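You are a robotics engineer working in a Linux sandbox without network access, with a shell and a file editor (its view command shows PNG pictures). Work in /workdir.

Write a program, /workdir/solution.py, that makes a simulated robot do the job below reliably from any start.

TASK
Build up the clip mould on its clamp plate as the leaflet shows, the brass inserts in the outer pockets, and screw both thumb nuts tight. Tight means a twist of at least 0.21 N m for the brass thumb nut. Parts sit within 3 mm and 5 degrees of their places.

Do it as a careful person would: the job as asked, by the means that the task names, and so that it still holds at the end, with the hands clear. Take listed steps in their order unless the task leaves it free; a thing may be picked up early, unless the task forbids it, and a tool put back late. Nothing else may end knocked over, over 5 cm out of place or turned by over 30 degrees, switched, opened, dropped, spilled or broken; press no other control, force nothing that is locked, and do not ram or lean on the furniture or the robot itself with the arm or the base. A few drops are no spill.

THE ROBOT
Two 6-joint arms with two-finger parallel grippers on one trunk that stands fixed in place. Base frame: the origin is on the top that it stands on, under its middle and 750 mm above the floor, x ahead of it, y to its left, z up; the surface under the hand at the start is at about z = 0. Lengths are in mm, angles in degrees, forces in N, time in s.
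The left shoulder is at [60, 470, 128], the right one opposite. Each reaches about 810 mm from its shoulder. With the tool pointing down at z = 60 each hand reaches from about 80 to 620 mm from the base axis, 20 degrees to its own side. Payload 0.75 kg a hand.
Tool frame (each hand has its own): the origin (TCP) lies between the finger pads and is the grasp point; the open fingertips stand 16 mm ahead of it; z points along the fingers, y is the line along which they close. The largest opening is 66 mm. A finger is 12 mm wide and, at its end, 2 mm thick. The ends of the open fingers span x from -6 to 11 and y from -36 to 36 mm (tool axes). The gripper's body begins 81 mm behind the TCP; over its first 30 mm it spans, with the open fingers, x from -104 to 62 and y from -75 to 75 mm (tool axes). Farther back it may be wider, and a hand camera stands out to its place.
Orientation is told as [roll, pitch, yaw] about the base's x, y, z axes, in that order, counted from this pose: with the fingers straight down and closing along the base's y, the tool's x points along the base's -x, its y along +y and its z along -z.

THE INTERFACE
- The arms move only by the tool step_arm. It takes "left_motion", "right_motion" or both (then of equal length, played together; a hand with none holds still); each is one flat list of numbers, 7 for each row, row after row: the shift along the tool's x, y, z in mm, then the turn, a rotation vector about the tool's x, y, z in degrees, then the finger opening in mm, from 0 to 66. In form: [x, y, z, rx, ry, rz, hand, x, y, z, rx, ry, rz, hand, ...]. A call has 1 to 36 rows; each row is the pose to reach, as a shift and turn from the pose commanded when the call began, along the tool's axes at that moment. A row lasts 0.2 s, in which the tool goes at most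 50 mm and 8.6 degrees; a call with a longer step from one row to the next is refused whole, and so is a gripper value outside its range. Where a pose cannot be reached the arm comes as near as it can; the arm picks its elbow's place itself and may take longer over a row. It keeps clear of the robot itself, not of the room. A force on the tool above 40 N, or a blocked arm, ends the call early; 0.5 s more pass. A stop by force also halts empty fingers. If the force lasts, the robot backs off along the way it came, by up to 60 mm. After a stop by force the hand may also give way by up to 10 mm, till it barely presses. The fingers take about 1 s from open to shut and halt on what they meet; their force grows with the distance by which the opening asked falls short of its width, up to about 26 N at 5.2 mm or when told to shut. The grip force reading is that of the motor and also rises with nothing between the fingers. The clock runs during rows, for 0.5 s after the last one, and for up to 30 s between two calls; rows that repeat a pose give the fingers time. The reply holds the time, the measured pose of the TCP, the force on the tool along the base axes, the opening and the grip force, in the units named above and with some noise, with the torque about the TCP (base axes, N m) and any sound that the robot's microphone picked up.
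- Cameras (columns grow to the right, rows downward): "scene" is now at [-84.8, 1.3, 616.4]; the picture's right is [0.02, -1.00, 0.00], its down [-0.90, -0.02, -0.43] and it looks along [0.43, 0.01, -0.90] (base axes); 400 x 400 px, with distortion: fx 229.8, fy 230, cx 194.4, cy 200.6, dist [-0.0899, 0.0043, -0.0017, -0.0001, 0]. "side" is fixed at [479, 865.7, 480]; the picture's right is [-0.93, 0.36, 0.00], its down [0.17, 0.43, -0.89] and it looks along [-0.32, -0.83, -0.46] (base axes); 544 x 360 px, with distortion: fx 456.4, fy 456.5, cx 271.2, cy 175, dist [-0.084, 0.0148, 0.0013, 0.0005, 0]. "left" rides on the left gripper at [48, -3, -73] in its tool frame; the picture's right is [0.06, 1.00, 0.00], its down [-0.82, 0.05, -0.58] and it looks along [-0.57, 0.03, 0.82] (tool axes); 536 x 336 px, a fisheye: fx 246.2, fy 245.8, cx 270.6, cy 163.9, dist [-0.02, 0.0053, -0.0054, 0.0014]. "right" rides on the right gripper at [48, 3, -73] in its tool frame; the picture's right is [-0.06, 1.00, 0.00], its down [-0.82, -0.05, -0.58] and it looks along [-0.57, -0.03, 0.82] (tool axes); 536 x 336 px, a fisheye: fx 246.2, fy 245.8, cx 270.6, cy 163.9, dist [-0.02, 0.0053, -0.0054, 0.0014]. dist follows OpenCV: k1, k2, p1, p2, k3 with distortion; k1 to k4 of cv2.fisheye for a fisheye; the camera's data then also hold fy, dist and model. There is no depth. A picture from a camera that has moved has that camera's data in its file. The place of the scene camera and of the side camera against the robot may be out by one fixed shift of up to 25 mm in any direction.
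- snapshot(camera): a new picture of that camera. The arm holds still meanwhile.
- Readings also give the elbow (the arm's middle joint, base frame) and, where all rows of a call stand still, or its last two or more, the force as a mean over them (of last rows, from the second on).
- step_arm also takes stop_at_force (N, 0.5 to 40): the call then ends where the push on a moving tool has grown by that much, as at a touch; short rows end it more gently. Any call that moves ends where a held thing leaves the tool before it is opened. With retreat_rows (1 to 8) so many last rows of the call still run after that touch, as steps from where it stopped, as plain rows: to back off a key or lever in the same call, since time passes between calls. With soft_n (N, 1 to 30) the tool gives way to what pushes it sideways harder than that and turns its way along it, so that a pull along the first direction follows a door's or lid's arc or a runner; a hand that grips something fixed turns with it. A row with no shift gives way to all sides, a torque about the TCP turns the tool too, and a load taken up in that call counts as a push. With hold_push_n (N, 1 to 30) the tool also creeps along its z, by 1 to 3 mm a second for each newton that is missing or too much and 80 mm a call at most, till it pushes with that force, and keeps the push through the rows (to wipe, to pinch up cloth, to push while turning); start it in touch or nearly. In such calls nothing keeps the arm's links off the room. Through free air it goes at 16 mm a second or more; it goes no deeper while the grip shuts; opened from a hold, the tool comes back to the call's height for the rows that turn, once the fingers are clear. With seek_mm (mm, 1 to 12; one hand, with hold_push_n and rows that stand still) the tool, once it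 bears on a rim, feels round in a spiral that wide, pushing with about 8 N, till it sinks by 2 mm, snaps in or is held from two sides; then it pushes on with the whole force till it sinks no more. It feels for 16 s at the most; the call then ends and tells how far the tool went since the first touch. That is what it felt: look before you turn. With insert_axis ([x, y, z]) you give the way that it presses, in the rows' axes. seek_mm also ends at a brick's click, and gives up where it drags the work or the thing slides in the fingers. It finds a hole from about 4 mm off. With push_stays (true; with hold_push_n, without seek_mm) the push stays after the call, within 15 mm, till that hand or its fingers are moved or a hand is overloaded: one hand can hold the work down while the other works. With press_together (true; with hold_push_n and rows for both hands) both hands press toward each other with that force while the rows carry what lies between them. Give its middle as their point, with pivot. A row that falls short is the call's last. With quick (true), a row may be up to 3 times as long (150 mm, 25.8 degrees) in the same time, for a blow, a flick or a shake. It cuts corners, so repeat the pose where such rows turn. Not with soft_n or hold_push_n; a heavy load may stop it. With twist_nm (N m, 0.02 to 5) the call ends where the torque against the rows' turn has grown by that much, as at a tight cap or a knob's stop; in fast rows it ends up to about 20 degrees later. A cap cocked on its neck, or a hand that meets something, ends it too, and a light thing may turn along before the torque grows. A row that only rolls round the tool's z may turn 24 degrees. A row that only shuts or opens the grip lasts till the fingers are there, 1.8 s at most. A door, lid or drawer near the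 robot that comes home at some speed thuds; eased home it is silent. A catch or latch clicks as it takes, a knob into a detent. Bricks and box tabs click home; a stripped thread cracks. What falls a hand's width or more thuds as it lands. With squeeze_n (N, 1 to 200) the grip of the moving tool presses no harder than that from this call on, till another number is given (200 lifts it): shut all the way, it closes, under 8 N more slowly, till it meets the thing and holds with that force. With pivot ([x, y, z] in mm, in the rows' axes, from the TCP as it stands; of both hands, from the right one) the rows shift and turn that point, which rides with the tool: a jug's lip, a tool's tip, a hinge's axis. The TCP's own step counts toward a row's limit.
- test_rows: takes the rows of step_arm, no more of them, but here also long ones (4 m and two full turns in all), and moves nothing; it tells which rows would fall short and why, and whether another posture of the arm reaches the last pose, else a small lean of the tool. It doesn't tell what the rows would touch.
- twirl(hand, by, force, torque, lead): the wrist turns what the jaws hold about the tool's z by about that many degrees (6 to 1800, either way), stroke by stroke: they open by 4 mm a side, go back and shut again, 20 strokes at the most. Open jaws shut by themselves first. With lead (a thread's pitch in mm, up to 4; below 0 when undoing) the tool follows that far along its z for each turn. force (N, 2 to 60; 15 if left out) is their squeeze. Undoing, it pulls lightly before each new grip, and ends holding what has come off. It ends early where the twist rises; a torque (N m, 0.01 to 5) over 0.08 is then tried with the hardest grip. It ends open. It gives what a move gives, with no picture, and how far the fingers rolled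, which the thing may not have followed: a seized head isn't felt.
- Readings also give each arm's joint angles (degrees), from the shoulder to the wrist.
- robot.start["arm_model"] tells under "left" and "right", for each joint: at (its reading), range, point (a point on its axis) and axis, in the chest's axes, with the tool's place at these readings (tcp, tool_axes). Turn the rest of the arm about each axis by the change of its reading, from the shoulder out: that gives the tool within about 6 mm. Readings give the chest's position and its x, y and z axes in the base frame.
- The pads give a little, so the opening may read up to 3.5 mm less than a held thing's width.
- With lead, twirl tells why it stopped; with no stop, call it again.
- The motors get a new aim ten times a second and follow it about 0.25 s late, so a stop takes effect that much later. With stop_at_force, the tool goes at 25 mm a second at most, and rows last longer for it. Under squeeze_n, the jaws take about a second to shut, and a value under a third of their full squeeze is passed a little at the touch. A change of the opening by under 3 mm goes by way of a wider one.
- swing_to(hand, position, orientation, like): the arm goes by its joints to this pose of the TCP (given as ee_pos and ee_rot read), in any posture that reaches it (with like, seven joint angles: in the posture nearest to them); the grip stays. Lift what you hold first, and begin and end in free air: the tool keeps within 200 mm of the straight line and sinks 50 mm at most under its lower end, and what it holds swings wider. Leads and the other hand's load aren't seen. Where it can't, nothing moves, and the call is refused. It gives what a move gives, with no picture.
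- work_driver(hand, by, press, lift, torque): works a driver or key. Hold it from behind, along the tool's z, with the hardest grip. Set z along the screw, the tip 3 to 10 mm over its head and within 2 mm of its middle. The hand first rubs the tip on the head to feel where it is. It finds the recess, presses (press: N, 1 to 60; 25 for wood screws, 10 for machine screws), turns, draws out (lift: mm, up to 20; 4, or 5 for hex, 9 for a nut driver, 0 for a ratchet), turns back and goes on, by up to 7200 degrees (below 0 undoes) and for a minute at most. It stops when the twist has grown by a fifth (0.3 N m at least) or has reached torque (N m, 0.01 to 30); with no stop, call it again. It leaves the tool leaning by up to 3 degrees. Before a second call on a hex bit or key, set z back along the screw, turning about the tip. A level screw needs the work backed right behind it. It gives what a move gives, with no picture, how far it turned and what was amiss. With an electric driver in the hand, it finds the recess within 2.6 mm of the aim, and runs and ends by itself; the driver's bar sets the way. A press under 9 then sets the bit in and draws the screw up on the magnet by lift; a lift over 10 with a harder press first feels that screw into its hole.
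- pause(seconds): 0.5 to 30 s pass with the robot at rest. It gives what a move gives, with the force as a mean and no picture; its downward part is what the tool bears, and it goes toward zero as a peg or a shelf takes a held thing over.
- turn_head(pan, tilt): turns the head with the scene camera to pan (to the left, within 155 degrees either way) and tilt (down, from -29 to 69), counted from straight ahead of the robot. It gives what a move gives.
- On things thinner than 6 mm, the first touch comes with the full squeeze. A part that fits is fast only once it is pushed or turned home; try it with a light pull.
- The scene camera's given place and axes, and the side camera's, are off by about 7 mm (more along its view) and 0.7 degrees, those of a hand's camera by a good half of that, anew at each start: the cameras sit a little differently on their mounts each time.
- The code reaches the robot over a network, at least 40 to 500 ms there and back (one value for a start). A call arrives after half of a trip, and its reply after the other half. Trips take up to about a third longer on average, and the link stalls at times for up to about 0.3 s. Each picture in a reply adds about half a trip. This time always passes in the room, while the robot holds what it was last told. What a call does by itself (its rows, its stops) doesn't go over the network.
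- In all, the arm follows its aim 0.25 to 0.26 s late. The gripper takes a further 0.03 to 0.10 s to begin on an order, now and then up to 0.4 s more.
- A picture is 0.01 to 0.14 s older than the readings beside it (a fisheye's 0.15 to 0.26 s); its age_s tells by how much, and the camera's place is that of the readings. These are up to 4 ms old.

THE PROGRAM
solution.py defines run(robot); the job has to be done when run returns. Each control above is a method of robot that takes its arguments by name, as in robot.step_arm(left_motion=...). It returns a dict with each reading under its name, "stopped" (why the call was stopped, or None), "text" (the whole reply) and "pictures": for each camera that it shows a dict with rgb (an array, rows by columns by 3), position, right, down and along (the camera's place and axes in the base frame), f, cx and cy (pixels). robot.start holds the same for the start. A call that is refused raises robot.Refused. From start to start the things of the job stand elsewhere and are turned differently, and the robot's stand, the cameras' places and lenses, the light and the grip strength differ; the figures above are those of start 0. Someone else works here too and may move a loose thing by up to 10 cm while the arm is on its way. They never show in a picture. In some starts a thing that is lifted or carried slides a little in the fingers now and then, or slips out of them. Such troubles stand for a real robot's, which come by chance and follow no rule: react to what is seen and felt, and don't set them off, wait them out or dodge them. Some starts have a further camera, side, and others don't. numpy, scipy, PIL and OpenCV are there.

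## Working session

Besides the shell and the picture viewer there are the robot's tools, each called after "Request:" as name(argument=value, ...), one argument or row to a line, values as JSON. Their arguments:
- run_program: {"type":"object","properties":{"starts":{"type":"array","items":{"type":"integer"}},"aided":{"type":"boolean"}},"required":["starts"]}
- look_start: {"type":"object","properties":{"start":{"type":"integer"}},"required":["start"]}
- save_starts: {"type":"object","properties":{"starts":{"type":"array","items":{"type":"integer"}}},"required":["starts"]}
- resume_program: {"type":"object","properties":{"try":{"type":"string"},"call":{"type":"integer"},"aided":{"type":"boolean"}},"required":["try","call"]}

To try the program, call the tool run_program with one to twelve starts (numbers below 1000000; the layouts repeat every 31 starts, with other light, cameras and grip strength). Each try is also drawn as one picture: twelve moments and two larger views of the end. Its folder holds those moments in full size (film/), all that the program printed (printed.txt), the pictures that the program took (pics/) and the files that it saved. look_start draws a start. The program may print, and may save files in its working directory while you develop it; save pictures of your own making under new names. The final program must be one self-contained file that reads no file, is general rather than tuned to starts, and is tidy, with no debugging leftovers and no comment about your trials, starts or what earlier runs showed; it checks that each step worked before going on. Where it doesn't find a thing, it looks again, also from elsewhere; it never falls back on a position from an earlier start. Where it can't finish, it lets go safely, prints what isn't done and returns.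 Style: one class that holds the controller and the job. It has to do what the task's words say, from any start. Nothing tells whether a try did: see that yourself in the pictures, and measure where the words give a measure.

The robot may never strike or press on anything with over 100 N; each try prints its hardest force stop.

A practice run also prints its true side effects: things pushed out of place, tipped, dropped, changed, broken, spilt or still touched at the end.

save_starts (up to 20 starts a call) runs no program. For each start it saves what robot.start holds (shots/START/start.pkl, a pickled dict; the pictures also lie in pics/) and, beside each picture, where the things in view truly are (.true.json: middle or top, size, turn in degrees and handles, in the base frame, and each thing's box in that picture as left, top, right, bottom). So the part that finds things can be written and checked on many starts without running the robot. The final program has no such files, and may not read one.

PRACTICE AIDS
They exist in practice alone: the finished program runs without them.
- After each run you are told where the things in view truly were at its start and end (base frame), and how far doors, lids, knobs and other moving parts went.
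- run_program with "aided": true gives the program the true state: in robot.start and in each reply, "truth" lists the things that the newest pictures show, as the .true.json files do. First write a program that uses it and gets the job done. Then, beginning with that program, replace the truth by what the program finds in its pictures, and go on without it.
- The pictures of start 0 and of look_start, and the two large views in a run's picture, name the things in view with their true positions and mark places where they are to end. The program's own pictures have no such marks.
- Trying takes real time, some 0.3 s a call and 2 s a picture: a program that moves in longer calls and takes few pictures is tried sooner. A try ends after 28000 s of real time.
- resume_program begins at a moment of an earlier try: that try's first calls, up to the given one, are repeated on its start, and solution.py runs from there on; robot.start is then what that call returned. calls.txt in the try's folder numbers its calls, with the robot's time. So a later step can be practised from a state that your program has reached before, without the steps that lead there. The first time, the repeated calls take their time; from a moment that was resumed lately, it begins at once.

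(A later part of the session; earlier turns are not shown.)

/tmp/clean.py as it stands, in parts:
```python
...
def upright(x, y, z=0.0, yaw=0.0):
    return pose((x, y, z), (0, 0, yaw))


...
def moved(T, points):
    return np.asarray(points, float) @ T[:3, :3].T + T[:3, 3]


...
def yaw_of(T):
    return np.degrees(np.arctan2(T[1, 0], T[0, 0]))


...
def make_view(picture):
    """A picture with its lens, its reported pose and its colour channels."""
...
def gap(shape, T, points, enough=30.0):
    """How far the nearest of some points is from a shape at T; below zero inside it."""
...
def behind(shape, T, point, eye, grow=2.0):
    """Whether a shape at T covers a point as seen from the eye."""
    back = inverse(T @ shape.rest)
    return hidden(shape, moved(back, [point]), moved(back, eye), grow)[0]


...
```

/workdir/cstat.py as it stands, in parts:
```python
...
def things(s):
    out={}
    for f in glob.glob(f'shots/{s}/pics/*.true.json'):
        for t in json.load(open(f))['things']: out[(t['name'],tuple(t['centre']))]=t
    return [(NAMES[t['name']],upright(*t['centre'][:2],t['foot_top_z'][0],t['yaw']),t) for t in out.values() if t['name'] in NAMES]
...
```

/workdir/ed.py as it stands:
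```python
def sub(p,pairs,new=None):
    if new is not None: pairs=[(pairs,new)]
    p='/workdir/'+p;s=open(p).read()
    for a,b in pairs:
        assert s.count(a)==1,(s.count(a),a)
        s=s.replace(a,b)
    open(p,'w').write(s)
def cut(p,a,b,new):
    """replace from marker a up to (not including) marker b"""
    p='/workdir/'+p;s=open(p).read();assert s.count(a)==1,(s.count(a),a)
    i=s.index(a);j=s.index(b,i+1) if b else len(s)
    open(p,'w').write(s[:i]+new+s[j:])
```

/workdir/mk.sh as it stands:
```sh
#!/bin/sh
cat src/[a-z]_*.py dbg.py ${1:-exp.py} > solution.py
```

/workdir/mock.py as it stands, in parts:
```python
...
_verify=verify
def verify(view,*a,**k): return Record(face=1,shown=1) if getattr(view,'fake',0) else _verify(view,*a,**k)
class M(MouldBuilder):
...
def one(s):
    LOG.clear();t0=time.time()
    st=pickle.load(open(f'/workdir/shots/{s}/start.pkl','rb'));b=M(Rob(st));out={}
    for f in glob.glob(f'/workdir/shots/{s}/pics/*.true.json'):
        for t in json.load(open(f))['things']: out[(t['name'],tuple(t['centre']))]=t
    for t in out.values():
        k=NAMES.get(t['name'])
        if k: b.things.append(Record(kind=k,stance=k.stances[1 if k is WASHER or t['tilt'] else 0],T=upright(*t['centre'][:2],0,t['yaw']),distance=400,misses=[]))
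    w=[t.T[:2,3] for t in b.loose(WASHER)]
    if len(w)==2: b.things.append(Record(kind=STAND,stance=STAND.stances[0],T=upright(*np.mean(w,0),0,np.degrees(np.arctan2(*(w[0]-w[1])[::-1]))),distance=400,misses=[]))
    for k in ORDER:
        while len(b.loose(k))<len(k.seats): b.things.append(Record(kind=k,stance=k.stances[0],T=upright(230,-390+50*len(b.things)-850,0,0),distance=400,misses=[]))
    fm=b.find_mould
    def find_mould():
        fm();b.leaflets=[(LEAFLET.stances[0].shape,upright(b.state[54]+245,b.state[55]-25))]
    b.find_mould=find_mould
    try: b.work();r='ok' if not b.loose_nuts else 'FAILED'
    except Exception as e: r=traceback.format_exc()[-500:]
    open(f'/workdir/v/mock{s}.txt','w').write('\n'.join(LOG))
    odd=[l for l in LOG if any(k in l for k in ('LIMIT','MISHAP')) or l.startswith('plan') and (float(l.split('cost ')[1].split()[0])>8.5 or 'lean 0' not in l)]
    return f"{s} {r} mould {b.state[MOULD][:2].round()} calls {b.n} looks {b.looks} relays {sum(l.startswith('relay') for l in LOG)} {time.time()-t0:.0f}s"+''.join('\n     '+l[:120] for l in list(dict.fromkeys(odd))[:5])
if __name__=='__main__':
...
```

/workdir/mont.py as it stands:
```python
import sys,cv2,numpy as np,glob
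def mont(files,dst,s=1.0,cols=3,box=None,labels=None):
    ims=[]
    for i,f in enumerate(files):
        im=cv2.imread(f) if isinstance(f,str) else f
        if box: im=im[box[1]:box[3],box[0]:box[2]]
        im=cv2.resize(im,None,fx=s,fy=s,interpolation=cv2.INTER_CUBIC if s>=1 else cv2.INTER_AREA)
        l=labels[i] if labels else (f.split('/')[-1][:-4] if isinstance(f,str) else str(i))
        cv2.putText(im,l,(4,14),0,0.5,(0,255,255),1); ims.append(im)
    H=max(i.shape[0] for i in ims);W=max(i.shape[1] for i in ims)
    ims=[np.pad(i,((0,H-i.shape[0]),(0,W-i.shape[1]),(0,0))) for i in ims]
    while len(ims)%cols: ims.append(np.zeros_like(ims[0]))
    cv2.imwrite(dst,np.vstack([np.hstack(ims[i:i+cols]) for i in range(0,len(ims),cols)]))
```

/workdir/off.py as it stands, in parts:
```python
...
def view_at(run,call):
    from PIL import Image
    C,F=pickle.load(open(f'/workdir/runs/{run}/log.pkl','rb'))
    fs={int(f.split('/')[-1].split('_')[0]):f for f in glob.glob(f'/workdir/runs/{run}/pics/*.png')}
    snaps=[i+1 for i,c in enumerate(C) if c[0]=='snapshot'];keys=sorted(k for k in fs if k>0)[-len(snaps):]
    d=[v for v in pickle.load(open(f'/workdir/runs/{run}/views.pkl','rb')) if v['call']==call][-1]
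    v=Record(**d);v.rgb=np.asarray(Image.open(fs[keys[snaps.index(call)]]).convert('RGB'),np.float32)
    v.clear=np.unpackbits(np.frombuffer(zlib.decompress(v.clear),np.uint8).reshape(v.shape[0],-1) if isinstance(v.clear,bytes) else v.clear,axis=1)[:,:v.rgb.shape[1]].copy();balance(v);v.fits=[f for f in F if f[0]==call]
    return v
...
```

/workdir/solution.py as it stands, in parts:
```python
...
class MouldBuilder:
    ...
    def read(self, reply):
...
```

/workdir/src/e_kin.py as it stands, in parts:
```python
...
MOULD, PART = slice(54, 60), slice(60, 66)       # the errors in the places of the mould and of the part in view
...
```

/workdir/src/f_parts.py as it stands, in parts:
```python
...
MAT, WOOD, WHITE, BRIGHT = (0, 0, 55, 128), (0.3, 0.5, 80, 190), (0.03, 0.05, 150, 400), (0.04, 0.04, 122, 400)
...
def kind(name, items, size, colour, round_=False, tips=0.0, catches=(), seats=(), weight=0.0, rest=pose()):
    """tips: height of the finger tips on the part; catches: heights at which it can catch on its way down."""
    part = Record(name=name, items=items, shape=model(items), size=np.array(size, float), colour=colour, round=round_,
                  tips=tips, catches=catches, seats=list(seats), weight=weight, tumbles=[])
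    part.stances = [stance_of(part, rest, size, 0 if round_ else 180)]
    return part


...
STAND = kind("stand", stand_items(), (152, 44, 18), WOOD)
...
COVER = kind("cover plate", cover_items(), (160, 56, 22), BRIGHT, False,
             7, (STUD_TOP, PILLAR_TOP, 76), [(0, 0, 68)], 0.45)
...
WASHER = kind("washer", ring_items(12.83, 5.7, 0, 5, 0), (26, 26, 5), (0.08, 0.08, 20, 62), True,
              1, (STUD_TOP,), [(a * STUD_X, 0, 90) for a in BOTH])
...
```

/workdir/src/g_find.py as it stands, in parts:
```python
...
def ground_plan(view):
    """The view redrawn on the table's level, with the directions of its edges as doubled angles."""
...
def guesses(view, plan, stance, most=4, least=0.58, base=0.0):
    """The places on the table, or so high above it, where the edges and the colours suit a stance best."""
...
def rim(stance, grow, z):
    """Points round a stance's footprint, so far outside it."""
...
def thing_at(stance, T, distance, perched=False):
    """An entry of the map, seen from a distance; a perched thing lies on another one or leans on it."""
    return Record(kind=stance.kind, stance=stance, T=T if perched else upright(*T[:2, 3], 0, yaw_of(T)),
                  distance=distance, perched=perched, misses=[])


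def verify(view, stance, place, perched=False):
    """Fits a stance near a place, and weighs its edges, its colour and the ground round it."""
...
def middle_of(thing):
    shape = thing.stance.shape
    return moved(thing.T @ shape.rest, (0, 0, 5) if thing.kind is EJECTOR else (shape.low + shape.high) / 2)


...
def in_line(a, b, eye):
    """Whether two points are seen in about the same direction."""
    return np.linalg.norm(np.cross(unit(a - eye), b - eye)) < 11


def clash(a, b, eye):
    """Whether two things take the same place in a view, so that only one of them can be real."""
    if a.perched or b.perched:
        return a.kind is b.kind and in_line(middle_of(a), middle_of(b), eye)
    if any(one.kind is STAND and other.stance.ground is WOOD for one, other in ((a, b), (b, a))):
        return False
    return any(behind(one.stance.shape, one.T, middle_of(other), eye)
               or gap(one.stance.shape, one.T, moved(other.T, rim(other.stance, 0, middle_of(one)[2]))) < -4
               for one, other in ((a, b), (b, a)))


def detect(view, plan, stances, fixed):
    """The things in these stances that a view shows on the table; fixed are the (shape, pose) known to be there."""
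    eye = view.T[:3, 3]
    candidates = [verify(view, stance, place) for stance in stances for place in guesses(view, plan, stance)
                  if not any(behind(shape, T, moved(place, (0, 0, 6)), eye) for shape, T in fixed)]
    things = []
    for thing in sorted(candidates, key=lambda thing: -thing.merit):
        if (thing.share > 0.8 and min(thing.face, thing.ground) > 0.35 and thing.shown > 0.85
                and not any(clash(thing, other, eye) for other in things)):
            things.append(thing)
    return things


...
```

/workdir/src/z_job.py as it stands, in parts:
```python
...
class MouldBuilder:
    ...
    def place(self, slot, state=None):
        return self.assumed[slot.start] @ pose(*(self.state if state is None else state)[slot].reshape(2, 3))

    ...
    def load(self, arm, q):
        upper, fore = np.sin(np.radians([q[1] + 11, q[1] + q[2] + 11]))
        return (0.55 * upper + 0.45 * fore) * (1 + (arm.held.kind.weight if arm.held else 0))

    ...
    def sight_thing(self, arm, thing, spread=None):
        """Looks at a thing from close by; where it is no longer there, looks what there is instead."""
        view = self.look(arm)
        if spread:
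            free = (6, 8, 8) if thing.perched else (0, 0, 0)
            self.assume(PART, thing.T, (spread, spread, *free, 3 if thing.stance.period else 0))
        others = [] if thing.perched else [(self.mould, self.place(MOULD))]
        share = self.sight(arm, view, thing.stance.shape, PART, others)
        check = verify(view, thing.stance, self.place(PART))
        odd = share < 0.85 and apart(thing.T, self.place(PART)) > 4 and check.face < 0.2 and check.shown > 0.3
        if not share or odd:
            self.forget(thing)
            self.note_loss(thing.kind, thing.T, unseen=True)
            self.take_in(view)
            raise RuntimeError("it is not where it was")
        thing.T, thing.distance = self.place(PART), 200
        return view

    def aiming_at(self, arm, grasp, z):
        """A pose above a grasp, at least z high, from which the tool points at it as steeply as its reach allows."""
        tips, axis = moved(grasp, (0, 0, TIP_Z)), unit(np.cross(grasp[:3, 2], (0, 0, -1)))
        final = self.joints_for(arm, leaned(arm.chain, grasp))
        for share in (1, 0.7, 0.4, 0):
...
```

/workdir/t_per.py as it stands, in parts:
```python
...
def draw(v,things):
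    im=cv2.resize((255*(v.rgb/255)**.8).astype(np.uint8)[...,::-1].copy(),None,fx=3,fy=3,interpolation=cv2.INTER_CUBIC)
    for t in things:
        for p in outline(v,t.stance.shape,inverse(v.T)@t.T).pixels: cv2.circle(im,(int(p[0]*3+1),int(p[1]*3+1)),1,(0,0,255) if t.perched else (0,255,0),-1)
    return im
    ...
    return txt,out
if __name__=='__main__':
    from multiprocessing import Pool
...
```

```bash
cd /workdir && cat > e1.py <<'EOF'
from ed import *
cut('src/g_find.py','def clash','def detect(','''def clash(a, b, eye):
    """Whether two things take the same place in a view, so that only one of them can be real."""
    pairs = (a, b), (b, a)
    covered = any(behind(one.stance.shape, one.T, middle_of(other), eye) for one, other in pairs)
    if a.perched or b.perched:
        return a.kind is b.kind and (covered or in_line(middle_of(a), middle_of(b), eye))
    if any(one.kind is STAND and other.stance.ground is WOOD for one, other in pairs):
        return False
    return covered or any(gap(one.stance.shape, one.T, moved(other.T, rim(other.stance, 0, middle_of(one)[2]))) < -4
                          for one, other in pairs)


''')
EOF
PYTHONPATH=. python e1.py; ls runs/029_start106 runs/029_start106/pics | head -80; sed -n 295,320p runs/029_start106/calls.txt | cut -c1-150
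```

```text
runs/029_start106:
calls.txt
film
film.png
pics
printed.txt
solution.py

runs/029_start106/pics:
000_left.json
000_left.png
000_right.json
000_right.png
000_scene.json
000_scene.png
000_side.json
000_side.png
005_scene.json
005_scene.png
008_left.json
008_left.png
010_left.json
010_left.png
013_left.json
013_left.png
017_right.json
017_right.png
020_right.json
020_right.png
023_right.json
023_right.png
026_right.json
026_right.png
029_right.json
029_right.png
032_right.json
032_right.png
035_right.json
035_right.png
038_right.json
038_right.png
041_right.json
041_right.png
044_right.json
044_right.png
048_left.json
048_left.png
051_left.json
051_left.png
054_left.json
054_left.png
057_left.json
057_left.png
060_left.json
060_left.png
065_left.json
065_left.png
068_left.json
068_left.png
070_left.json
070_left.png
081_left.json
081_left.png
086_left.json
086_left.png
088_left.json
088_left.png
091_left.json
091_left.png
094_left.json
094_left.png
097_left.json
097_left.png
099_left.json
099_left.png
103_left.json
103_left.png
106_left.json
106_left.png
115_right.json
295 621.8 s step_arm
296 621.9 s snapshot
297 628.5 s step_arm
298 628.6 s snapshot
299 630.4 s step_arm
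300 632.1 s step_arm
301 634.3 s step_arm
302 634.4 s snapshot
303 640.8 s step_arm
304 641.8 s step_arm
305 643.7 s step_arm
306 645.1 s step_arm
307 649.3 s step_arm
308 653.1 s step_arm
309 653.3 s snapshot
310 659.3 s step_arm
311 659.4 s snapshot
312 664.3 s step_arm
313 664.4 s snapshot
314 669.2 s step_arm
315 669.3 s snapshot
316 671.0 s step_arm
317 671.8 s step_arm
318 672.6 s step_arm
319 673.5 s step_arm
320 674.3 s step_arm
```

```bash
cd /workdir && ls runs/029_start106/pics | grep -E '^3[01]' ; cat runs/029_start106/pics/311_*.json | head -30; cat > t_flip.py <<'EOF'
from off import *
from mont import mont
from PIL import Image
from t_per import draw
cv2.setNumThreads(1)
def raw(run,n):
    f=glob.glob(f'/workdir/runs/{run}/pics/{n:03d}_*.png')[0];d=json.load(open(f[:-3]+'json'));d['rgb']=np.asarray(Image.open(f).convert('RGB'));return make_view(d)
out=[]
for n in (309,311,313,315):
    v=raw('029_start106',n);plan=ground_plan(v);t0=time.time()
    st=COVER.stances+COVER.tumbles
    c=[verify(v,s,p) for s in st for p in guesses(v,plan,s)]
    print(n,v.T[:3,3].round())
    for t in c: print('   cand q',t.stance.quarters,t.T[:2,3].round(),round(yaw_of(t.T)),f'share {t.share:.2f} match {t.match:.2f} merit {t.merit:.0f} face {t.face:.2f} ground {t.ground:.2f} shown {t.shown:.2f}')
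    th=detect(v,plan,st,[])
    print('   ->',[(t.stance.quarters,t.T[:2,3].round()) for t in th],round(time.time()-t0,1))
    out.append(cv2.resize(draw(v,th),None,fx=.48,fy=.48,interpolation=cv2.INTER_AREA))
mont(out,'v/a.png',1,2)
EOF
python t_flip.py
```

```text
301_right.json
301_right.png
303_right.json
303_right.png
308_right.json
308_right.png
312_right.json
312_right.png
314_right.json
314_right.png
316_right.json
316_right.pngcat: 'runs/029_start106/pics/311_*.json': No such file or directory
Traceback (most recent call last):
  File "/workdir/t_flip.py", line 10, in <module>
    v=raw('029_start106',n);plan=ground_plan(v);t0=time.time()
  File "/workdir/t_flip.py", line 7, in raw
    f=glob.glob(f'/workdir/runs/{run}/pics/{n:03d}_*.png')[0];d=json.load(open(f[:-3]+'json'));d['rgb']=np.asarray(Image.open(f).convert('RGB'));return make_view(d)
      ~~~~~~~~~~~~~~~~~~~~~~~~~~~~~~~~~~~~~~~~~~~~~~~~~~~~^^^
IndexError: list index out of range
```

```bash
cd /workdir && ls runs/029_start106/pics | grep -E '^3.*png' | tr '\n' ' '; sed -i 's/(309,311,313,315)/(308,312,314,316)/' t_flip.py && python t_flip.py
```

```text
301_right.png 303_right.png 308_right.png 312_right.png 314_right.png 316_right.png 321_right.png 323_right.png 326_right.png 330_right.png 334_right.png 337_right.png 339_right.png 343_right.png 351_left.png 353_left.png 355_left.png 357_left.png 367_left.png 369_left.png 372_left.png 386_left.png 389_left.png 308 [216. -27. 160.]
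   -> [] 8.5
312 [216. -26. 224.]
   cand q 0 [421. -14.] 105 share 1.00 match 0.90 merit 162 face 0.91 ground 0.94 shown 0.69
   cand q 0 [402.  50.] 105 share 0.54 match 0.42 merit 17 face 0.48 ground 0.55 shown 1.00
   -> [] 10.5
314 [ 186. -302.  208.]
   -> [] 6.6
316 [ 190. -302.  114.]
   -> [] 5.4
```

View /workdir/v/a.png

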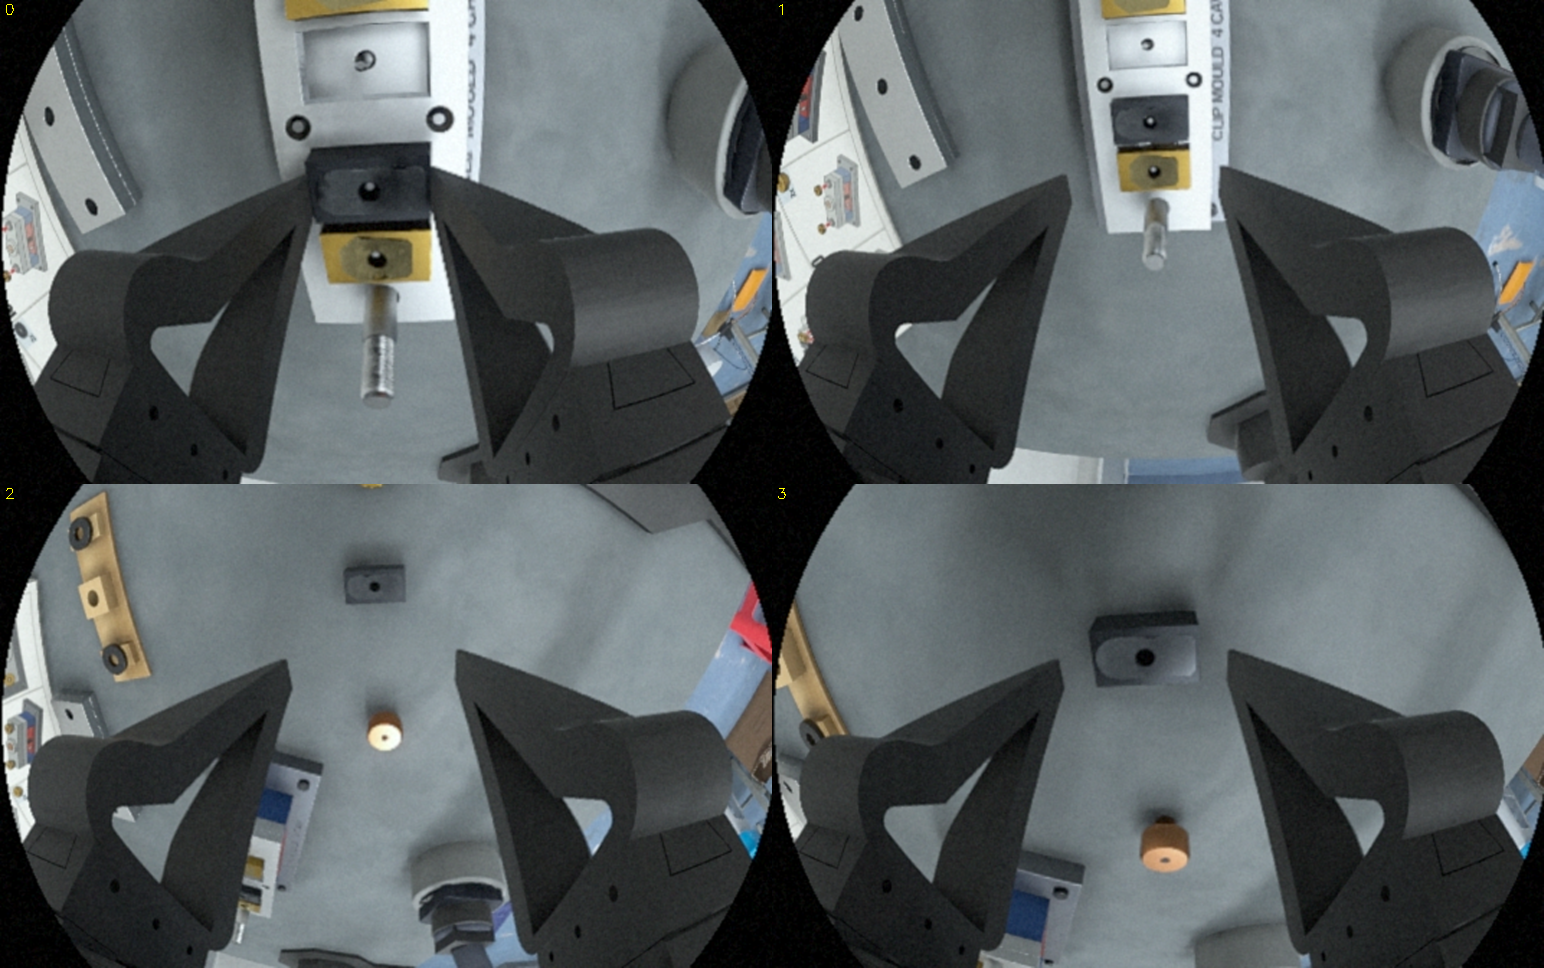

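```bash
cd /workdir && cat > t_flip.py <<'EOF'
from off import *
from mont import mont
from PIL import Image
from t_per import draw
cv2.setNumThreads(1)
def raw(run,n):
    calls=[int(l.split()[0]) for l in open(f'/workdir/runs/{run}/calls.txt') if 'snapshot' in l]
    fs=sorted((f for f in glob.glob(f'/workdir/runs/{run}/pics/*.png') if '/000_' not in f),key=lambda f:int(f.split('/')[-1].split('_')[0]))
    print(len(calls),len(fs))
    f=fs[calls.index(n)];d=json.load(open(f[:-3]+'json'));d['rgb']=np.asarray(Image.open(f).convert('RGB'));print(f);return make_view(d)
if __name__=='__main__':
  out=[]
  for n in (309,311,313,315):
    v=raw('029_start106',n);plan=ground_plan(v);t0=time.time()
    st=COVER.stances+COVER.tumbles
    c=[verify(v,s,p) for s in st for p in guesses(v,plan,s)]
    print(n,v.T[:3,3].round())
    for t in c: print('   cand q',t.stance.quarters,t.T[:2,3].round(),round(yaw_of(t.T)),f'share {t.share:.2f} match {t.match:.2f} merit {t.merit:.0f} face {t.face:.2f} ground {t.ground:.2f} shown {t.shown:.2f}')
    t0=time.time();th=detect(v,plan,st,[])
    print('   ->',[(t.stance.quarters,t.T[:2,3].round()) for t in th],round(time.time()-t0,1))
    out.append(cv2.resize(draw(v,th),None,fx=.48,fy=.48,interpolation=cv2.INTER_AREA))
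  mont(out,'v/a.png',1,2)
EOF
python t_flip.py
```

```text
159 159
/workdir/runs/029_start106/pics/351_left.png
309 [257.  72. 276.]
   cand q 0 [341.  53.] 142 share 0.76 match 0.66 merit 98 face 0.72 ground 0.70 shown 0.81
   cand q 0 [466. 107.] 90 share 0.42 match 0.28 merit -37 face 0.78 ground 0.46 shown 1.00
   cand q 0 [519.  73.] 13 share 0.27 match 0.18 merit -97 face 0.82 ground 0.30 shown 1.00
   cand q 1 [301.  63.] 52 share 0.50 match 0.38 merit -0 face 0.64 ground 0.60 shown 1.00
   cand q 1 [377.  70.] -77 share 0.23 match 0.07 merit -58 face 0.79 ground 0.24 shown 1.00
   cand q 1 [351.  95.] 178 share 0.09 match -0.12 merit -90 face 0.89 ground 0.36 shown 1.00
   cand q 1 [290.  68.] -124 share 0.31 match 0.12 merit -11 face 0.69 ground 0.64 shown 0.94
   cand q 2 [342.  54.] 142 share 0.93 match 0.83 merit 195 face 0.72 ground 0.70 shown 0.81
   -> [] 10.5
159 159
/workdir/runs/029_start106/pics/353_left.png
311 [205.  18. 331.]
   cand q 0 [339.  46.] 142 share 0.90 match 0.80 merit 180 face 0.99 ground 0.96 shown 1.00
   cand q 0 [517. 128.] 23 share 0.47 match 0.32 merit -13 face 0.92 ground 0.15 shown 1.00
   cand q 0 [ 547. -157.] 93 share 0.45 match 0.27 merit -20 face 0.83 ground 0.12 shown 1.00
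   cand q 1 [277.  31.] -132 share 0.16 match -0.04 merit -55 face 0.64 ground 0.87 shown 1.00
   cand q 1 [265.  40.] -130 share 0.16 match -0.05 merit -51 face 0.95 ground 0.78 shown 1.00
   cand q 1 [346.  23.] 179 share 0.15 match 0.01 merit -77 face 0.85 ground 0.36 shown 1.00
   cand q 1 [289.  21.] -127 share 0.15 match -0.07 merit -60 face 0.95 ground 0.76 shown 1.00
   cand q 2 [340.  46.] 142 share 0.79 match 0.68 merit 151 face 0.99 ground 0.96 shown 1.00
   cand q 2 [580.  57.] 60 share 0.40 match 0.25 merit -48 face 0.82 ground 0.09 shown 1.00
   -> [(0, array([339.,  46.]))] 6.2
159 159
/workdir/runs/029_start106/pics/355_left.png
313 [316.  89. 210.]
   cand q 0 [343.  57.] 143 share 0.94 match 0.79 merit 132 face 0.97 ground 0.99 shown 0.72
   cand q 0 [396.  18.] 143 share 0.50 match 0.35 merit -1 face 0.78 ground 0.52 shown 1.00
   cand q 2 [344.  56.] 143 share 0.99 match 0.89 merit 147 face 0.97 ground 0.98 shown 0.72
   -> [] 5.7
159 159
/workdir/runs/029_start106/pics/357_left.png
315 [315.  89. 124.]
   cand q 0 [347.  60.] 144 share 0.81 match 0.70 merit 91 face 0.96 ground 0.97 shown 0.69
   cand q 2 [347.  60.] 144 share 0.97 match 0.87 merit 139 face 0.96 ground 0.96 shown 0.69
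   -> [] 2.7
```

View /workdir/v/a.png

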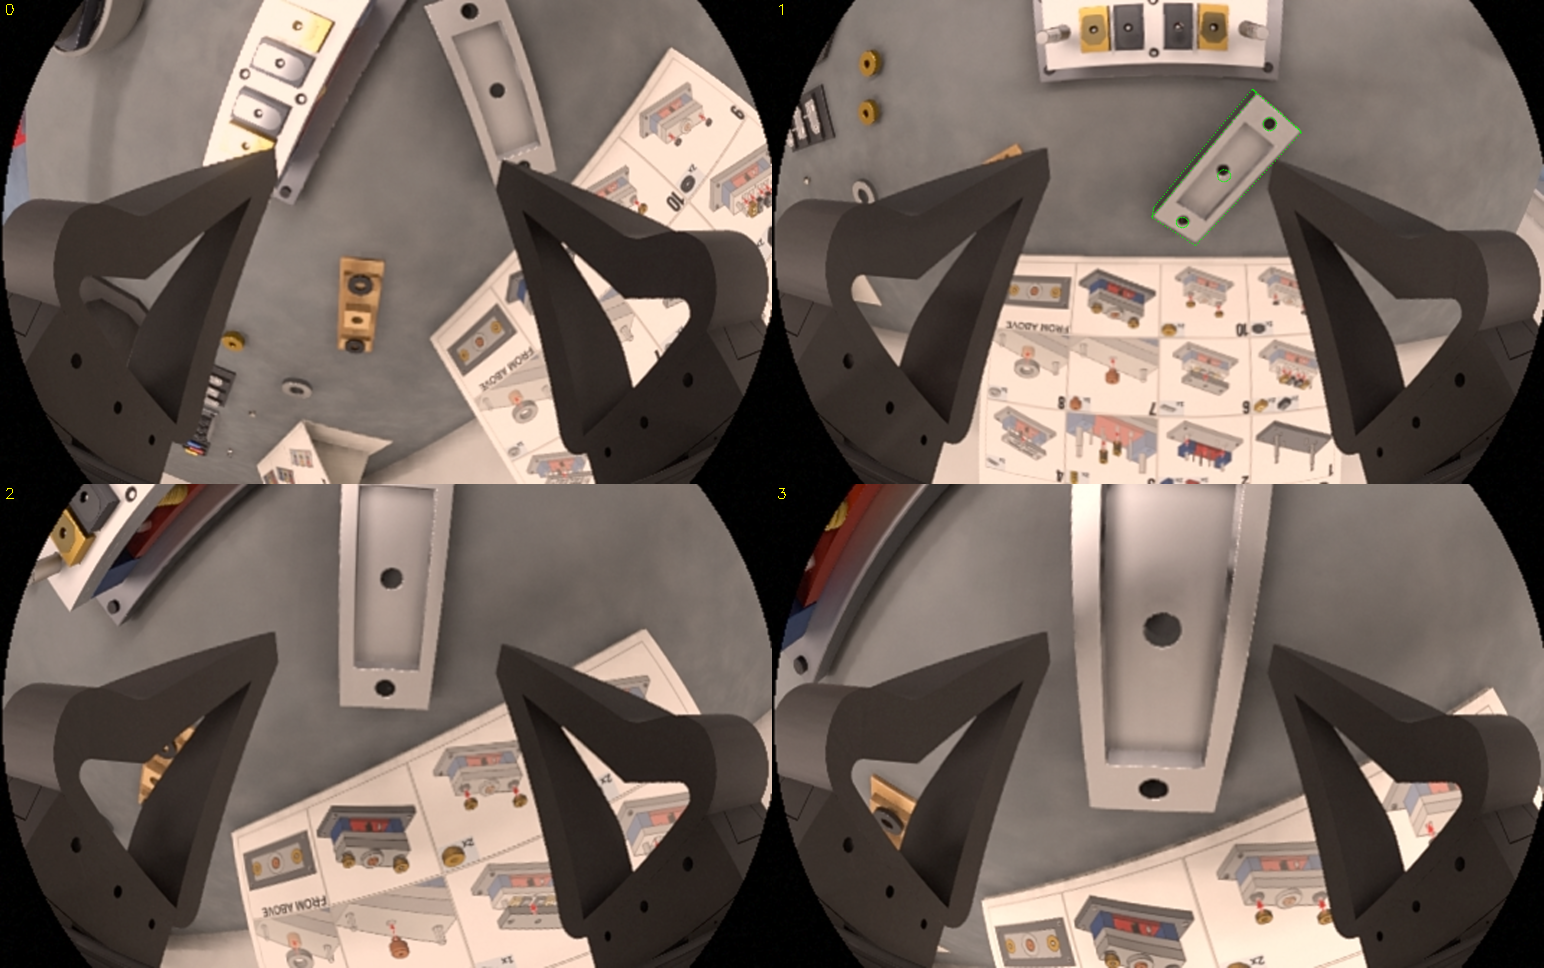

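```bash
cd /workdir && cat > e1.py <<'EOF'
from ed import *
sub('src/z_job.py','''        thing.T, thing.distance = self.place(PART), 200
        return view
''','''        thing.T, thing.distance = self.place(PART), 200
        for stance in (thing.kind.stances + thing.kind.tumbles) * (thing.kind.name in self.gone_missing):
            if abs(stance.quarters - thing.stance.quarters) == 2 and verify(view, stance, thing.T).match > check.match + 0.05:
                thing.stance = stance
                raise RuntimeError("it lies the other way up")
        return view
''')
sub('mock.py',[('''b.things.append(Record(kind=k,stance=k.stances[1 if k is WASHER or t['tilt'] else 0],T=upright(*t['centre'][:2],0,t['yaw']),distance=400,misses=[]))''','''b.things.append(thing_at(k.stances[1 if k is WASHER or t['tilt'] else 0] if k.name not in FLIP else k.tumbles[-1],upright(*t['centre'][:2],0,t['yaw']),400))'''),
('''b.things.append(Record(kind=STAND,stance=STAND.stances[0],T=upright(*np.mean(w,0),0,np.degrees(np.arctan2(*(w[0]-w[1])[::-1]))),distance=400,misses=[]))''','''b.things.append(thing_at(STAND.stances[0],upright(*np.mean(w,0),0,np.degrees(np.arctan2(*(w[0]-w[1])[::-1]))),400))'''),
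('''b.things.append(Record(kind=k,stance=k.stances[0],T=upright(230,-390+50*len(b.things)-850,0,0),distance=400,misses=[]))''','''b.things.append(thing_at(k.stances[0],upright(230,-390+50*len(b.things)-850,0,0),400))'''),
('''upright(b.state[54]+245,b.state[55]-25)''','''upright(*(b.place(MOULD)[:2,3]+(245,-25)))'''),
('''b.state[MOULD][:2].round()''','''b.place(MOULD)[:2,3].round()'''),
('LOG=[]\n','LOG=[];FLIP=os.environ.get("FLIP","").split(",")\n'),
('Record(face=1,shown=1)','Record(face=1,shown=1,match=1)')])
EOF
PYTHONPATH=. python e1.py; time python mock.py 0 1 2 3 4 5
```

```text
0 ok mould [278.  -2.] calls 370 looks 153 relays 3 33s
     plan spring left [192. 393.] cost 8.0 w 14.0 lean 12 turn 30 (0, -20, 25.5) q 0
1 ok mould [278.   3.] calls 362 looks 149 relays 2 31s
2 ok mould [282.  -8.] calls 362 looks 149 relays 2 34s
3 ok mould [287. -43.] calls 358 looks 149 relays 2 28s
4 ok mould [280. 102.] calls 399 looks 161 relays 5 36s
5 ok mould [264. -51.] calls 361 looks 149 relays 2 32s
The mould is built up and both thumb nuts are tight.
The mould is built up and both thumb nuts are tight.
The mould is built up and both thumb nuts are tight.
The mould is built up and both thumb nuts are tight.
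The mould is built up and both thumb nuts are tight.
The mould is built up and both thumb nuts are tight.
real	1m37.159s
user	3m8.805s
sys	0m0.209s
```

```bash
cd /workdir && grep -h 'plan ejector' v/mock[0-5].txt; time FLIP="cover plate,core plate" python mock.py 0 1 2 3 2>&1 | cut -c1-170; grep -A12 '===== cover' v/mock0.txt | cut -c1-150; grep -E 'plan cover|relay|held' v/mock0.txt | tail -24 | cut -c1-150
```

```text
plan ejector plate left [129.  45.] cost 0.0 w 56.0 lean 0 turn 180 (0, 0, 16) q 0
plan ejector plate left [129.  45.] cost 0.0 w 56.0 lean 0 turn 180 (0, 0, 16) q 0
plan ejector plate left [321. 227.] cost 0.3 w 56.0 lean 0 turn 180 (0, 0, 16) q 0
plan ejector plate left [321. 227.] cost 0.3 w 56.0 lean 0 turn 180 (0, 0, 16) q 0
plan ejector plate left [163. 132.] cost 0.1 w 56.0 lean 0 turn 0 (0, 0, 16) q 0
plan ejector plate left [163. 132.] cost 0.1 w 56.0 lean 0 turn 0 (0, 0, 16) q 0
plan ejector plate right [117.  51.] cost 0.2 w 56.0 lean 0 turn 0 (0, 0, 16) q 0
plan ejector plate right [117.  51.] cost 0.2 w 56.0 lean 0 turn 0 (0, 0, 16) q 0
plan ejector plate left [137.  82.] cost 0.3 w 56.0 lean 0 turn 180 (0, 0, 16) q 0
plan ejector plate left [137.  82.] cost 0.3 w 56.0 lean 0 turn 180 (0, 0, 16) q 0
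plan ejector plate left [383.  67.] cost 2.8 w 56.0 lean 0 turn 0 (0, 0, 16) q 0
plan ejector plate left [383.  67.] cost 2.8 w 56.0 lean 0 turn 0 (0, 0, 16) q 0
0 ok mould [278.  -2.] calls 432 looks 173 relays 8 39s
     plan spring left [192. 393.] cost 8.0 w 14.0 lean 12 turn 30 (0, -20, 25.5) q 0
     plan core plate left [368. 326.] cost 41.4 w 56.0 lean 45 turn 0 (0, 0, 50) q 2
     plan core plate left [400. 280.] cost 16.7 w 56.0 lean 45 turn 0 (0, 0, 50) q 1
     plan cover plate right [402. -75.] cost 55.1 w 56.0 lean 0 turn 180 (0, 0, 68) q 2
     plan cover plate left [400. -80.] cost 41.6 w 56.0 lean 45 turn 0 (0, 0, 68) q 2
1 ok mould [278.   3.] calls 413 looks 165 relays 6 36s
     plan core plate left [433. 406.] cost 41.4 w 56.0 lean 45 turn 0 (0, 0, 50) q 2
     plan core plate left [440. 280.] cost 16.7 w 56.0 lean 45 turn 0 (0, 0, 50) q 1
     plan cover plate right [423.   4.] cost 41.5 w 56.0 lean 45 turn 0 (0, 0, 68) q 2
     plan cover plate left [ 380. -100.] cost 16.4 w 56.0 lean 45 turn 0 (0, 0, 68) q 1
2 ok mould [282.  -8.] calls 412 looks 165 relays 6 54s
     plan core plate left [313. 354.] cost 41.4 w 56.0 lean 45 turn 180 (0, 0, 50) q 2
     plan core plate left [400. 360.] cost 16.7 w 56.0 lean 45 turn 0 (0, 0, 50) q 1
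     plan cover plate left [411. 145.] cost 42.2 w 56.0 lean 45 turn 180 (0, 0, 68) q 2
     plan cover plate right [400. 100.] cost 16.4 w 56.0 lean 45 turn 0 (0, 0, 68) q 1
3 ok mould [287. -43.] calls 399 looks 161 relays 5 44s
     plan core plate left [362. 148.] cost 41.4 w 56.0 lean 45 turn 180 (0, 0, 50) q 2
     plan core plate right [320. 120.] cost 16.4 w 56.0 lean 45 turn 0 (0, 0, 50) q 1
     plan cover plate right [ 393. -100.] cost 41.5 w 56.0 lean 45 turn 0 (0, 0, 68) q 2
     plan cover plate left [400. -80.] cost 16.5 w 56.0 lean 45 turn 0 (0, 0, 68) q 1
The mould is built up and both thumb nuts are tight.
The mould is built up and both thumb nuts are tight.
The mould is built up and both thumb nuts are tight.
The mould is built up and both thumb nuts are tight.
===== cover plate
plan cover plate right [402. -75.] cost 55.1 w 56.0 lean 0 turn 180 (0, 0, 68) q 2
plan cover plate right [402. -75.] cost 55.1 w 56.0 lean 0 turn 180 (0, 0, 68) q 2
gripping at [ 0.  -0.  -0.5 -0.  -0.   0. ]
opening 54.5 56.0
in hand [-0. -0.  0.  0.  0. -0.] 0.90 0.30 n 99 2
held [ -3.6   0.   -1.   -0.  180.   -0. ] seating inf turn 0 best 1.1 right
relay [ 12.5 400.  -80.   90. ] 2
in hand [-0. -0.  0.  0.  0. -0.] 0.90 0.30 n 99 2
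set down [ 0.  0.  3.  0. -0. -0.]
plan cover plate left [400. -80.] cost 41.6 w 56.0 lean 45 turn 0 (0, 0, 68) q 2
plan cover plate left [400. -80.] cost 41.6 w 56.0 lean 45 turn 0 (0, 0, 68) q 2
gripping at [ 0.4  0.  -0.4  0.  -0.  -0. ]
plan cover plate right [402. -75.] cost 55.1 w 56.0 lean 0 turn 180 (0, 0, 68) q 2
held [ -3.6   0.   -1.   -0.  180.   -0. ] seating inf turn 0 best 1.1 right
relay [ 12.5 400.  -80.   90. ] 2
plan cover plate left [400. -80.] cost 41.6 w 56.0 lean 45 turn 0 (0, 0, 68) q 2
plan cover plate left [400. -80.] cost 41.6 w 56.0 lean 45 turn 0 (0, 0, 68) q 2
held [ -10.7    0.     4.9   -0.  -135.    -0. ] seating inf turn 0 best 1.1 right
relay [ 23.8 400.  100.  270. ] 1
plan cover plate right [400. 100.] cost 16.4 w 56.0 lean 45 turn 0 (0, 0, 68) q 1
plan cover plate right [400. 100.] cost 16.4 w 56.0 lean 45 turn 0 (0, 0, 68) q 1
held [-11.2  -0.   16.6   0.   -0.    0. ] seating 14.3 turn 0 best 1.1 right
relay [ 12.4 380.  -60.   90. ] 0
plan cover plate right [380. -60.] cost 0.1 w 56.0 lean 0 turn 0 (0, 0, 68) q 0
plan cover plate right [380. -60.] cost 0.1 w 56.0 lean 0 turn 0 (0, 0, 68) q 0
held [ 3.6  0.  23.  -0.  -0.  -0. ] seating 1.0 turn 0 best 1.1 right
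held [ 3.6  0.  30.  -0.  -0.  -0. ] seating 4.2 turn 330 best 4.8 right
held [ 3.6  0.  18.5 -0.  -0.  -0. ] seating 4.3 turn 0 best 4.8 right
held [ 3.6  0.  17.  -0.  -0.  -0. ] seating 6.0 turn 330 best 6.8 right
held [ 3.6  0.  17.  -0.  -0.  -0. ] seating inf turn 0 best 6.8 left
relay [  0.9 140.    0.   90. ] 0
held [ 3.6  0.  17.   0.  -0.   0. ] seating 6.0 turn 210 best 6.8 left
held [ 3.6  0.  23.  -0.  -0.  -0. ] seating 0.0 turn 330 best 0.0 right
held [ 3.6  0.  23.   0.  -0.  -0. ] seating inf turn 0 best 0.0 left
relay [  0.8 120.  -40.   90. ] 0
held [ 3.6  0.  23.  -0.  -0.   0. ] seating 0.0 turn 210 best 0.0 left
real	1m29.780s
user	2m41.688s
sys	0m0.154s
```

```bash
cd /workdir && ./mk.sh && python -c "import ast;ast.parse(open('solution.py').read())" && cat sm.sh seg.sh
```

```text
#!/bin/sh
# summary of runs NNN
for d in runs/$1_*; do echo "== $d $(tail -1 $d/dbg.txt | cut -d']' -f1)] $(cat $d/printed.txt | tail -2 | cut -c1-200)"; grep -E "MISHAP|END|NOTE|stirred 3.5|^    at" $d/dbg.txt | cut -c1-${2:-170} | head -${3:-14}; done
#!/bin/sh
# seg.sh RUN from to : dbg lines by call number, without fit lines unless $4
awk -v a=$2 -v b=$3 -v f=${4:-0} '{n=substr($1,2)+0} /^\[/ && n>=a && n<=b && (f || $4!="fit") && $4!="CHECKPOINT" {$2="";$3="";print}' runs/$1/dbg.txt | sed 's/\[ */[/g;s/  */ /g' | cut -c1-170
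```

Request:
run_program(
  starts=[106,107],
)

```text
start 106: the program ran to its end; ended at 1294 s after 666 calls; force stops 0; side effects: none; picture: runs/031_start106/film.png
truly, at the start (base frame, mm): blue spacer block middle [309.0, 17.0, 17.0], turned 26.0 degrees; yellow return spring middle [111.0, 47.0, 12.0], turned 5.0 degrees; thick black washer middle [354.0, -161.0, 16.0], turned -67.0 degrees; blue spacer block middle [57.0, 203.0, 17.0], turned 151.0 degrees; yellow return spring middle [311.0, 146.0, 12.0], turned 166.0 degrees; thick black washer middle [394.0, -257.0, 16.0], turned -67.0 degrees; red ejector plate middle [255.0, 284.0, 29.0], turned -15.0 degrees; pocketed core plate middle [406.0, 291.0, 9.0], turned -87.0 degrees; brass core insert middle [278.0, -173.0, 8.0], turned -137.0 degrees; black core insert middle [314.0, -78.0, 8.0], turned -131.0 degrees; black core insert middle [172.0, -258.0, 8.0], turned -69.0 degrees; brass core insert middle [287.0, -227.0, 8.0], turned -104.0 degrees; cavity cover plate middle [411.0, -24.0, 11.0], turned -78.0 degrees; copper sprue bush middle [136.0, -167.0, 12.0], turned 64.0 degrees; steel locating ring middle [370.0, -420.0, 5.0], turned 29.0 degrees; brass thumb nut middle [196.0, -327.0, 9.0], turned 168.0 degrees
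truly, at the end (base frame, mm): blue spacer block middle [215.0, 66.0, 33.0], turned 90.0 degrees; yellow return spring middle [235.0, 0.0, 38.0], turned -84.0 degrees; thick black washer middle [215.0, 66.0, 92.0], turned -98.0 degrees; blue spacer block middle [215.0, -66.0, 33.0], turned -90.0 degrees; thick black washer middle [215.0, -65.0, 92.0], turned -38.0 degrees; red ejector plate middle [215.0, 0.0, 45.0], turned -90.0 degrees; pocketed core plate middle [215.0, 0.0, 59.0], turned -90.0 degrees; brass core insert middle [215.0, -41.0, 68.0], turned -90.0 degrees; black core insert middle [215.0, 17.0, 68.0], turned -90.0 degrees; black core insert middle [215.0, -17.0, 68.0], turned -90.0 degrees; brass core insert middle [215.0, 41.0, 68.0], turned 90.0 degrees; cavity cover plate middle [215.0, 0.0, 79.0], turned 90.0 degrees; copper sprue bush middle [216.0, 1.0, 91.0], turned 64.0 degrees; steel locating ring middle [216.0, 1.0, 95.0], turned 120.0 degrees; brass thumb nut middle [215.0, -66.0, 103.0], turned 179.0 degrees; brass thumb nut middle [215.0, 66.0, 103.0], turned -58.0 degrees
The mould is built up and both thumb nuts are tight.

start 107: the program crashed; ended at 1525 s after 701 calls; force stops 0; side effects: mould nut0 is still touched; picture: runs/031_start107/film.png
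truly, at the start (base frame, mm): blue spacer block middle [75.0, 295.0, 17.0], turned 96.0 degrees; yellow return spring middle [134.0, 239.0, 12.0], turned -100.0 degrees; thick black washer middle [444.0, -102.0, 16.0], turned -83.0 degrees; blue spacer block middle [611.0, 284.0, 17.0], turned -16.0 degrees; yellow return spring middle [178.0, 262.0, 12.0], turned -111.0 degrees; thick black washer middle [457.0, -205.0, 16.0], turned -83.0 degrees; red ejector plate middle [334.0, 383.0, 29.0], turned -40.0 degrees; pocketed core plate middle [450.0, 300.0, 9.0], turned -87.0 degrees; brass core insert middle [107.0, -87.0, 8.0], turned 62.0 degrees; black core insert middle [349.0, -184.0, 8.0], turned -163.0 degrees; black core insert middle [105.0, -141.0, 8.0], turned -62.0 degrees; brass core insert middle [416.0, -285.0, 8.0], turned 1.0 degrees; cavity cover plate middle [399.0, 93.0, 11.0], turned -72.0 degrees; copper sprue bush middle [405.0, -38.0, 12.0], turned -66.0 degrees; steel locating ring middle [151.0, 30.0, 5.0], turned -122.0 degrees; brass thumb nut middle [343.0, -347.0, 9.0], turned 107.0 degrees
truly, at the end (base frame, mm): blue spacer block middle [265.0, 116.0, 33.0], turned 90.0 degrees; yellow return spring middle [246.0, 50.0, 38.0], turned 170.0 degrees; thick black washer middle [266.0, -16.0, 92.0], turned -23.0 degrees; blue spacer block middle [265.0, -16.0, 33.0], turned 90.0 degrees; yellow return spring middle [285.0, 50.0, 38.0], turned -65.0 degrees; thick black washer middle [265.0, 117.0, 92.0], turned 38.0 degrees; red ejector plate middle [265.0, 50.0, 45.0], turned -90.0 degrees; pocketed core plate middle [265.0, 50.0, 59.0], turned -90.0 degrees; brass core insert middle [265.0, 9.0, 68.0], turned 90.0 degrees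; black core insert middle [265.0, 33.0, 68.0], turned 90.0 degrees; black core insert middle [265.0, 67.0, 68.0], turned -90.0 degrees; brass core insert middle [265.0, 91.0, 68.0], turned 90.0 degrees; cavity cover plate middle [265.0, 50.0, 79.0], turned -90.0 degrees; copper sprue bush middle [266.0, 51.0, 91.0], turned -36.0 degrees; steel locating ring middle [266.0, 51.0, 95.0], turned -122.0 degrees; brass thumb nut middle [265.0, 116.0, 103.0], turned 150.0 degrees
Traceback (most recent call last):
  File "solution.py", line 2024, in run
    try: b.work()
         ~~~~~~^^
  File "solution.py", line 1953, in work
    self.assemble()
    ~~~~~~~~~~~~~^^
  File "solution.py", line 1928, in assemble
    self.persist(lambda: self.screw_down(self.loose_nuts[0]), self.back_off, 3)
    ~~~~~~~~~~~~^^^^^^^^^^^^^^^^^^^^^^^^^^^^^^^^^^^^^^^^^^^^^^^^^^^^^^^^^^^^^^^
  File "solution.py", line 1825, in persist
    if step():
       ~~~~^^
  File "solution.py", line 1928, in <lambda>
    self.persist(lambda: self.screw_down(self.loose_nuts[0]), self.back_off, 3)
                         ~~~~~~~~~~~~~~~^^^^^^^^^^^^^^^^^^^^
  File "solution.py", line 1895, in screw_down
    tight = self.tighten(arm)
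  File "solution.py", line 1872, in tighten
    self.roll(arm, arm.side * (arm.aim[5] - arm.q[5]))
    ~~~~~~~~~^^^^^^^^^^^^^^^^^^^^^^^^^^^^^^^^^^^^^^^^^
  File "solution.py", line 1191, in roll
    self.play_rows(arm, [(0, 0, 0, 0, 0, by * min(i / count, 1), arm.jaws) for i in range(1, count + 3)])
    ~~~~~~~~~~~~~~^^^^^^^^^^^^^^^^^^^^^^^^^^^^^^^^^^^^^^^^^^^^^^^^^^^^^^^^^^^^^^^^^^^^^^^^^^^^^^^^^^^^^^^
  File "solution.py", line 1181, in play_rows
    self.read(self.robot.step_arm(**{arm.name + "_motion": np.ravel(motion).tolist()}, **options))
              ~~~~~~~~~~~~~~~~~~~^^^^^^^^^^^^^^^^^^^^^^^^^^^^^^^^^^^^^^^^^^^^^^^^^^^^^^^^^^^^^^^^
  File "solution.py", line 1979, in f
    if time.time() - T0 > CAP: raise Cap()
                               ^^^^^^^^^^^
<run_path>.Cap
```

```bash
cd /workdir && ./sm.sh 031 && grep -E '=====|CHECKPOINT' runs/031_start107/dbg.txt | cut -c1-80 | awk 'NR%2==1' | head -40; tail -5 runs/031_start107/dbg.txt | cut -c1-200; uptime; ps aux --sort=-%cpu | head -5
```

```text
== runs/031_start106  0.32 0.37 0.42] The mould is built up and both thumb nuts are tight.
[414 2137s 187c] MISHAP RuntimeError('it has slipped out')
    at ['persist', 'step', 'fetch', 'check_held']
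[415 2139s 187c] MISHAP RuntimeError('stopped in row 1 (right hand): the held thing left the tool; the commanded pose is now the measured one')
    at ['persist', '<lambda>', 'recover', 'set_jaws', 'send', 'play_rows']
== runs/031_start107 [701 3603s 201c]                                ^^^^^^^^^^^
<run_path>.Cap
[44 378s 58c] CHECKPOINT map 122 MB
[69 499s 63c] CHECKPOINT spacer1 122 MB
[98 660s 70c] CHECKPOINT spacer0 122 MB
[122 770s 78c] CHECKPOINT ejector0 126 MB
[142 906s 90c] CHECKPOINT spring1 126 MB
[164 1010s 98c] CHECKPOINT spring0 126 MB
[191 1183s 108c] CHECKPOINT core0 126 MB
[215 1327s 115c] CHECKPOINT brass1 126 MB
[251 1467s 131c] CHECKPOINT brass0 126 MB
[273 1589s 139c] CHECKPOINT black1 126 MB
[315 1798s 153c] CHECKPOINT black0 126 MB
[340 1913s 161c] CHECKPOINT cover0 130 MB
[362 2053s 168c] CHECKPOINT sprue0 130 MB
[382 2167s 171c] CHECKPOINT locating0 130 MB
[402 2269s 177c] CHECKPOINT washer1 130 MB
[438 2460s 185c] CHECKPOINT washer0 130 MB
[460 2550s 190c] CHECKPOINT thumb1 130 MB
[503 2762s 197c] CHECKPOINT thumb0 130 MB
[597 3160s 200c] ===== screw
  0.02  0.07  0.08  0.15  0.25]
[691 3558s 201c]   fit 4379 moved [-0.   0.  -0.   0.1 -0.  -0. ] share 0.87 n 40 rms 0.30 stray 0.3
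[691 3558s 201c]   fit 173 moved [-0.3  0.4 -0.1 -0.6  0.1 -0. ] share 0.83 n 70 rms 0.38 stray 1.1
[691 3558s 201c] nut [65.74  0.41 94.98 -0.55  0.12 -0.  ] 0.83
[701 3603s 201c] twists [0.24 0.26 0.31 0.36 0.36 0.43]
 01:04:04 up 15:18,  0 users,  load average: 0.00, 0.03, 0.03
USER       PID %CPU %MEM    VSZ   RSS TTY      STAT START   TIME COMMAND
root         1  0.3  0.3  65936 13856 ?        S<Ll Dec23   3:12 /process_api --firecracker-init --addr 0.0.0.0:2024 --max-ws-buffer-size 32768 --block-local-connections --log-vsock-port 5002 --control-vsock-port 5001 --listen-vsock-port 2024 --tcp-readiness-only --auth-required
root     10032  0.2  0.0      0     0 ?        I    Dec23   0:10 [kdamond.0]
root        51  0.0  0.0      0     0 ?        S    Dec23   0:15 [kswapd0]
```

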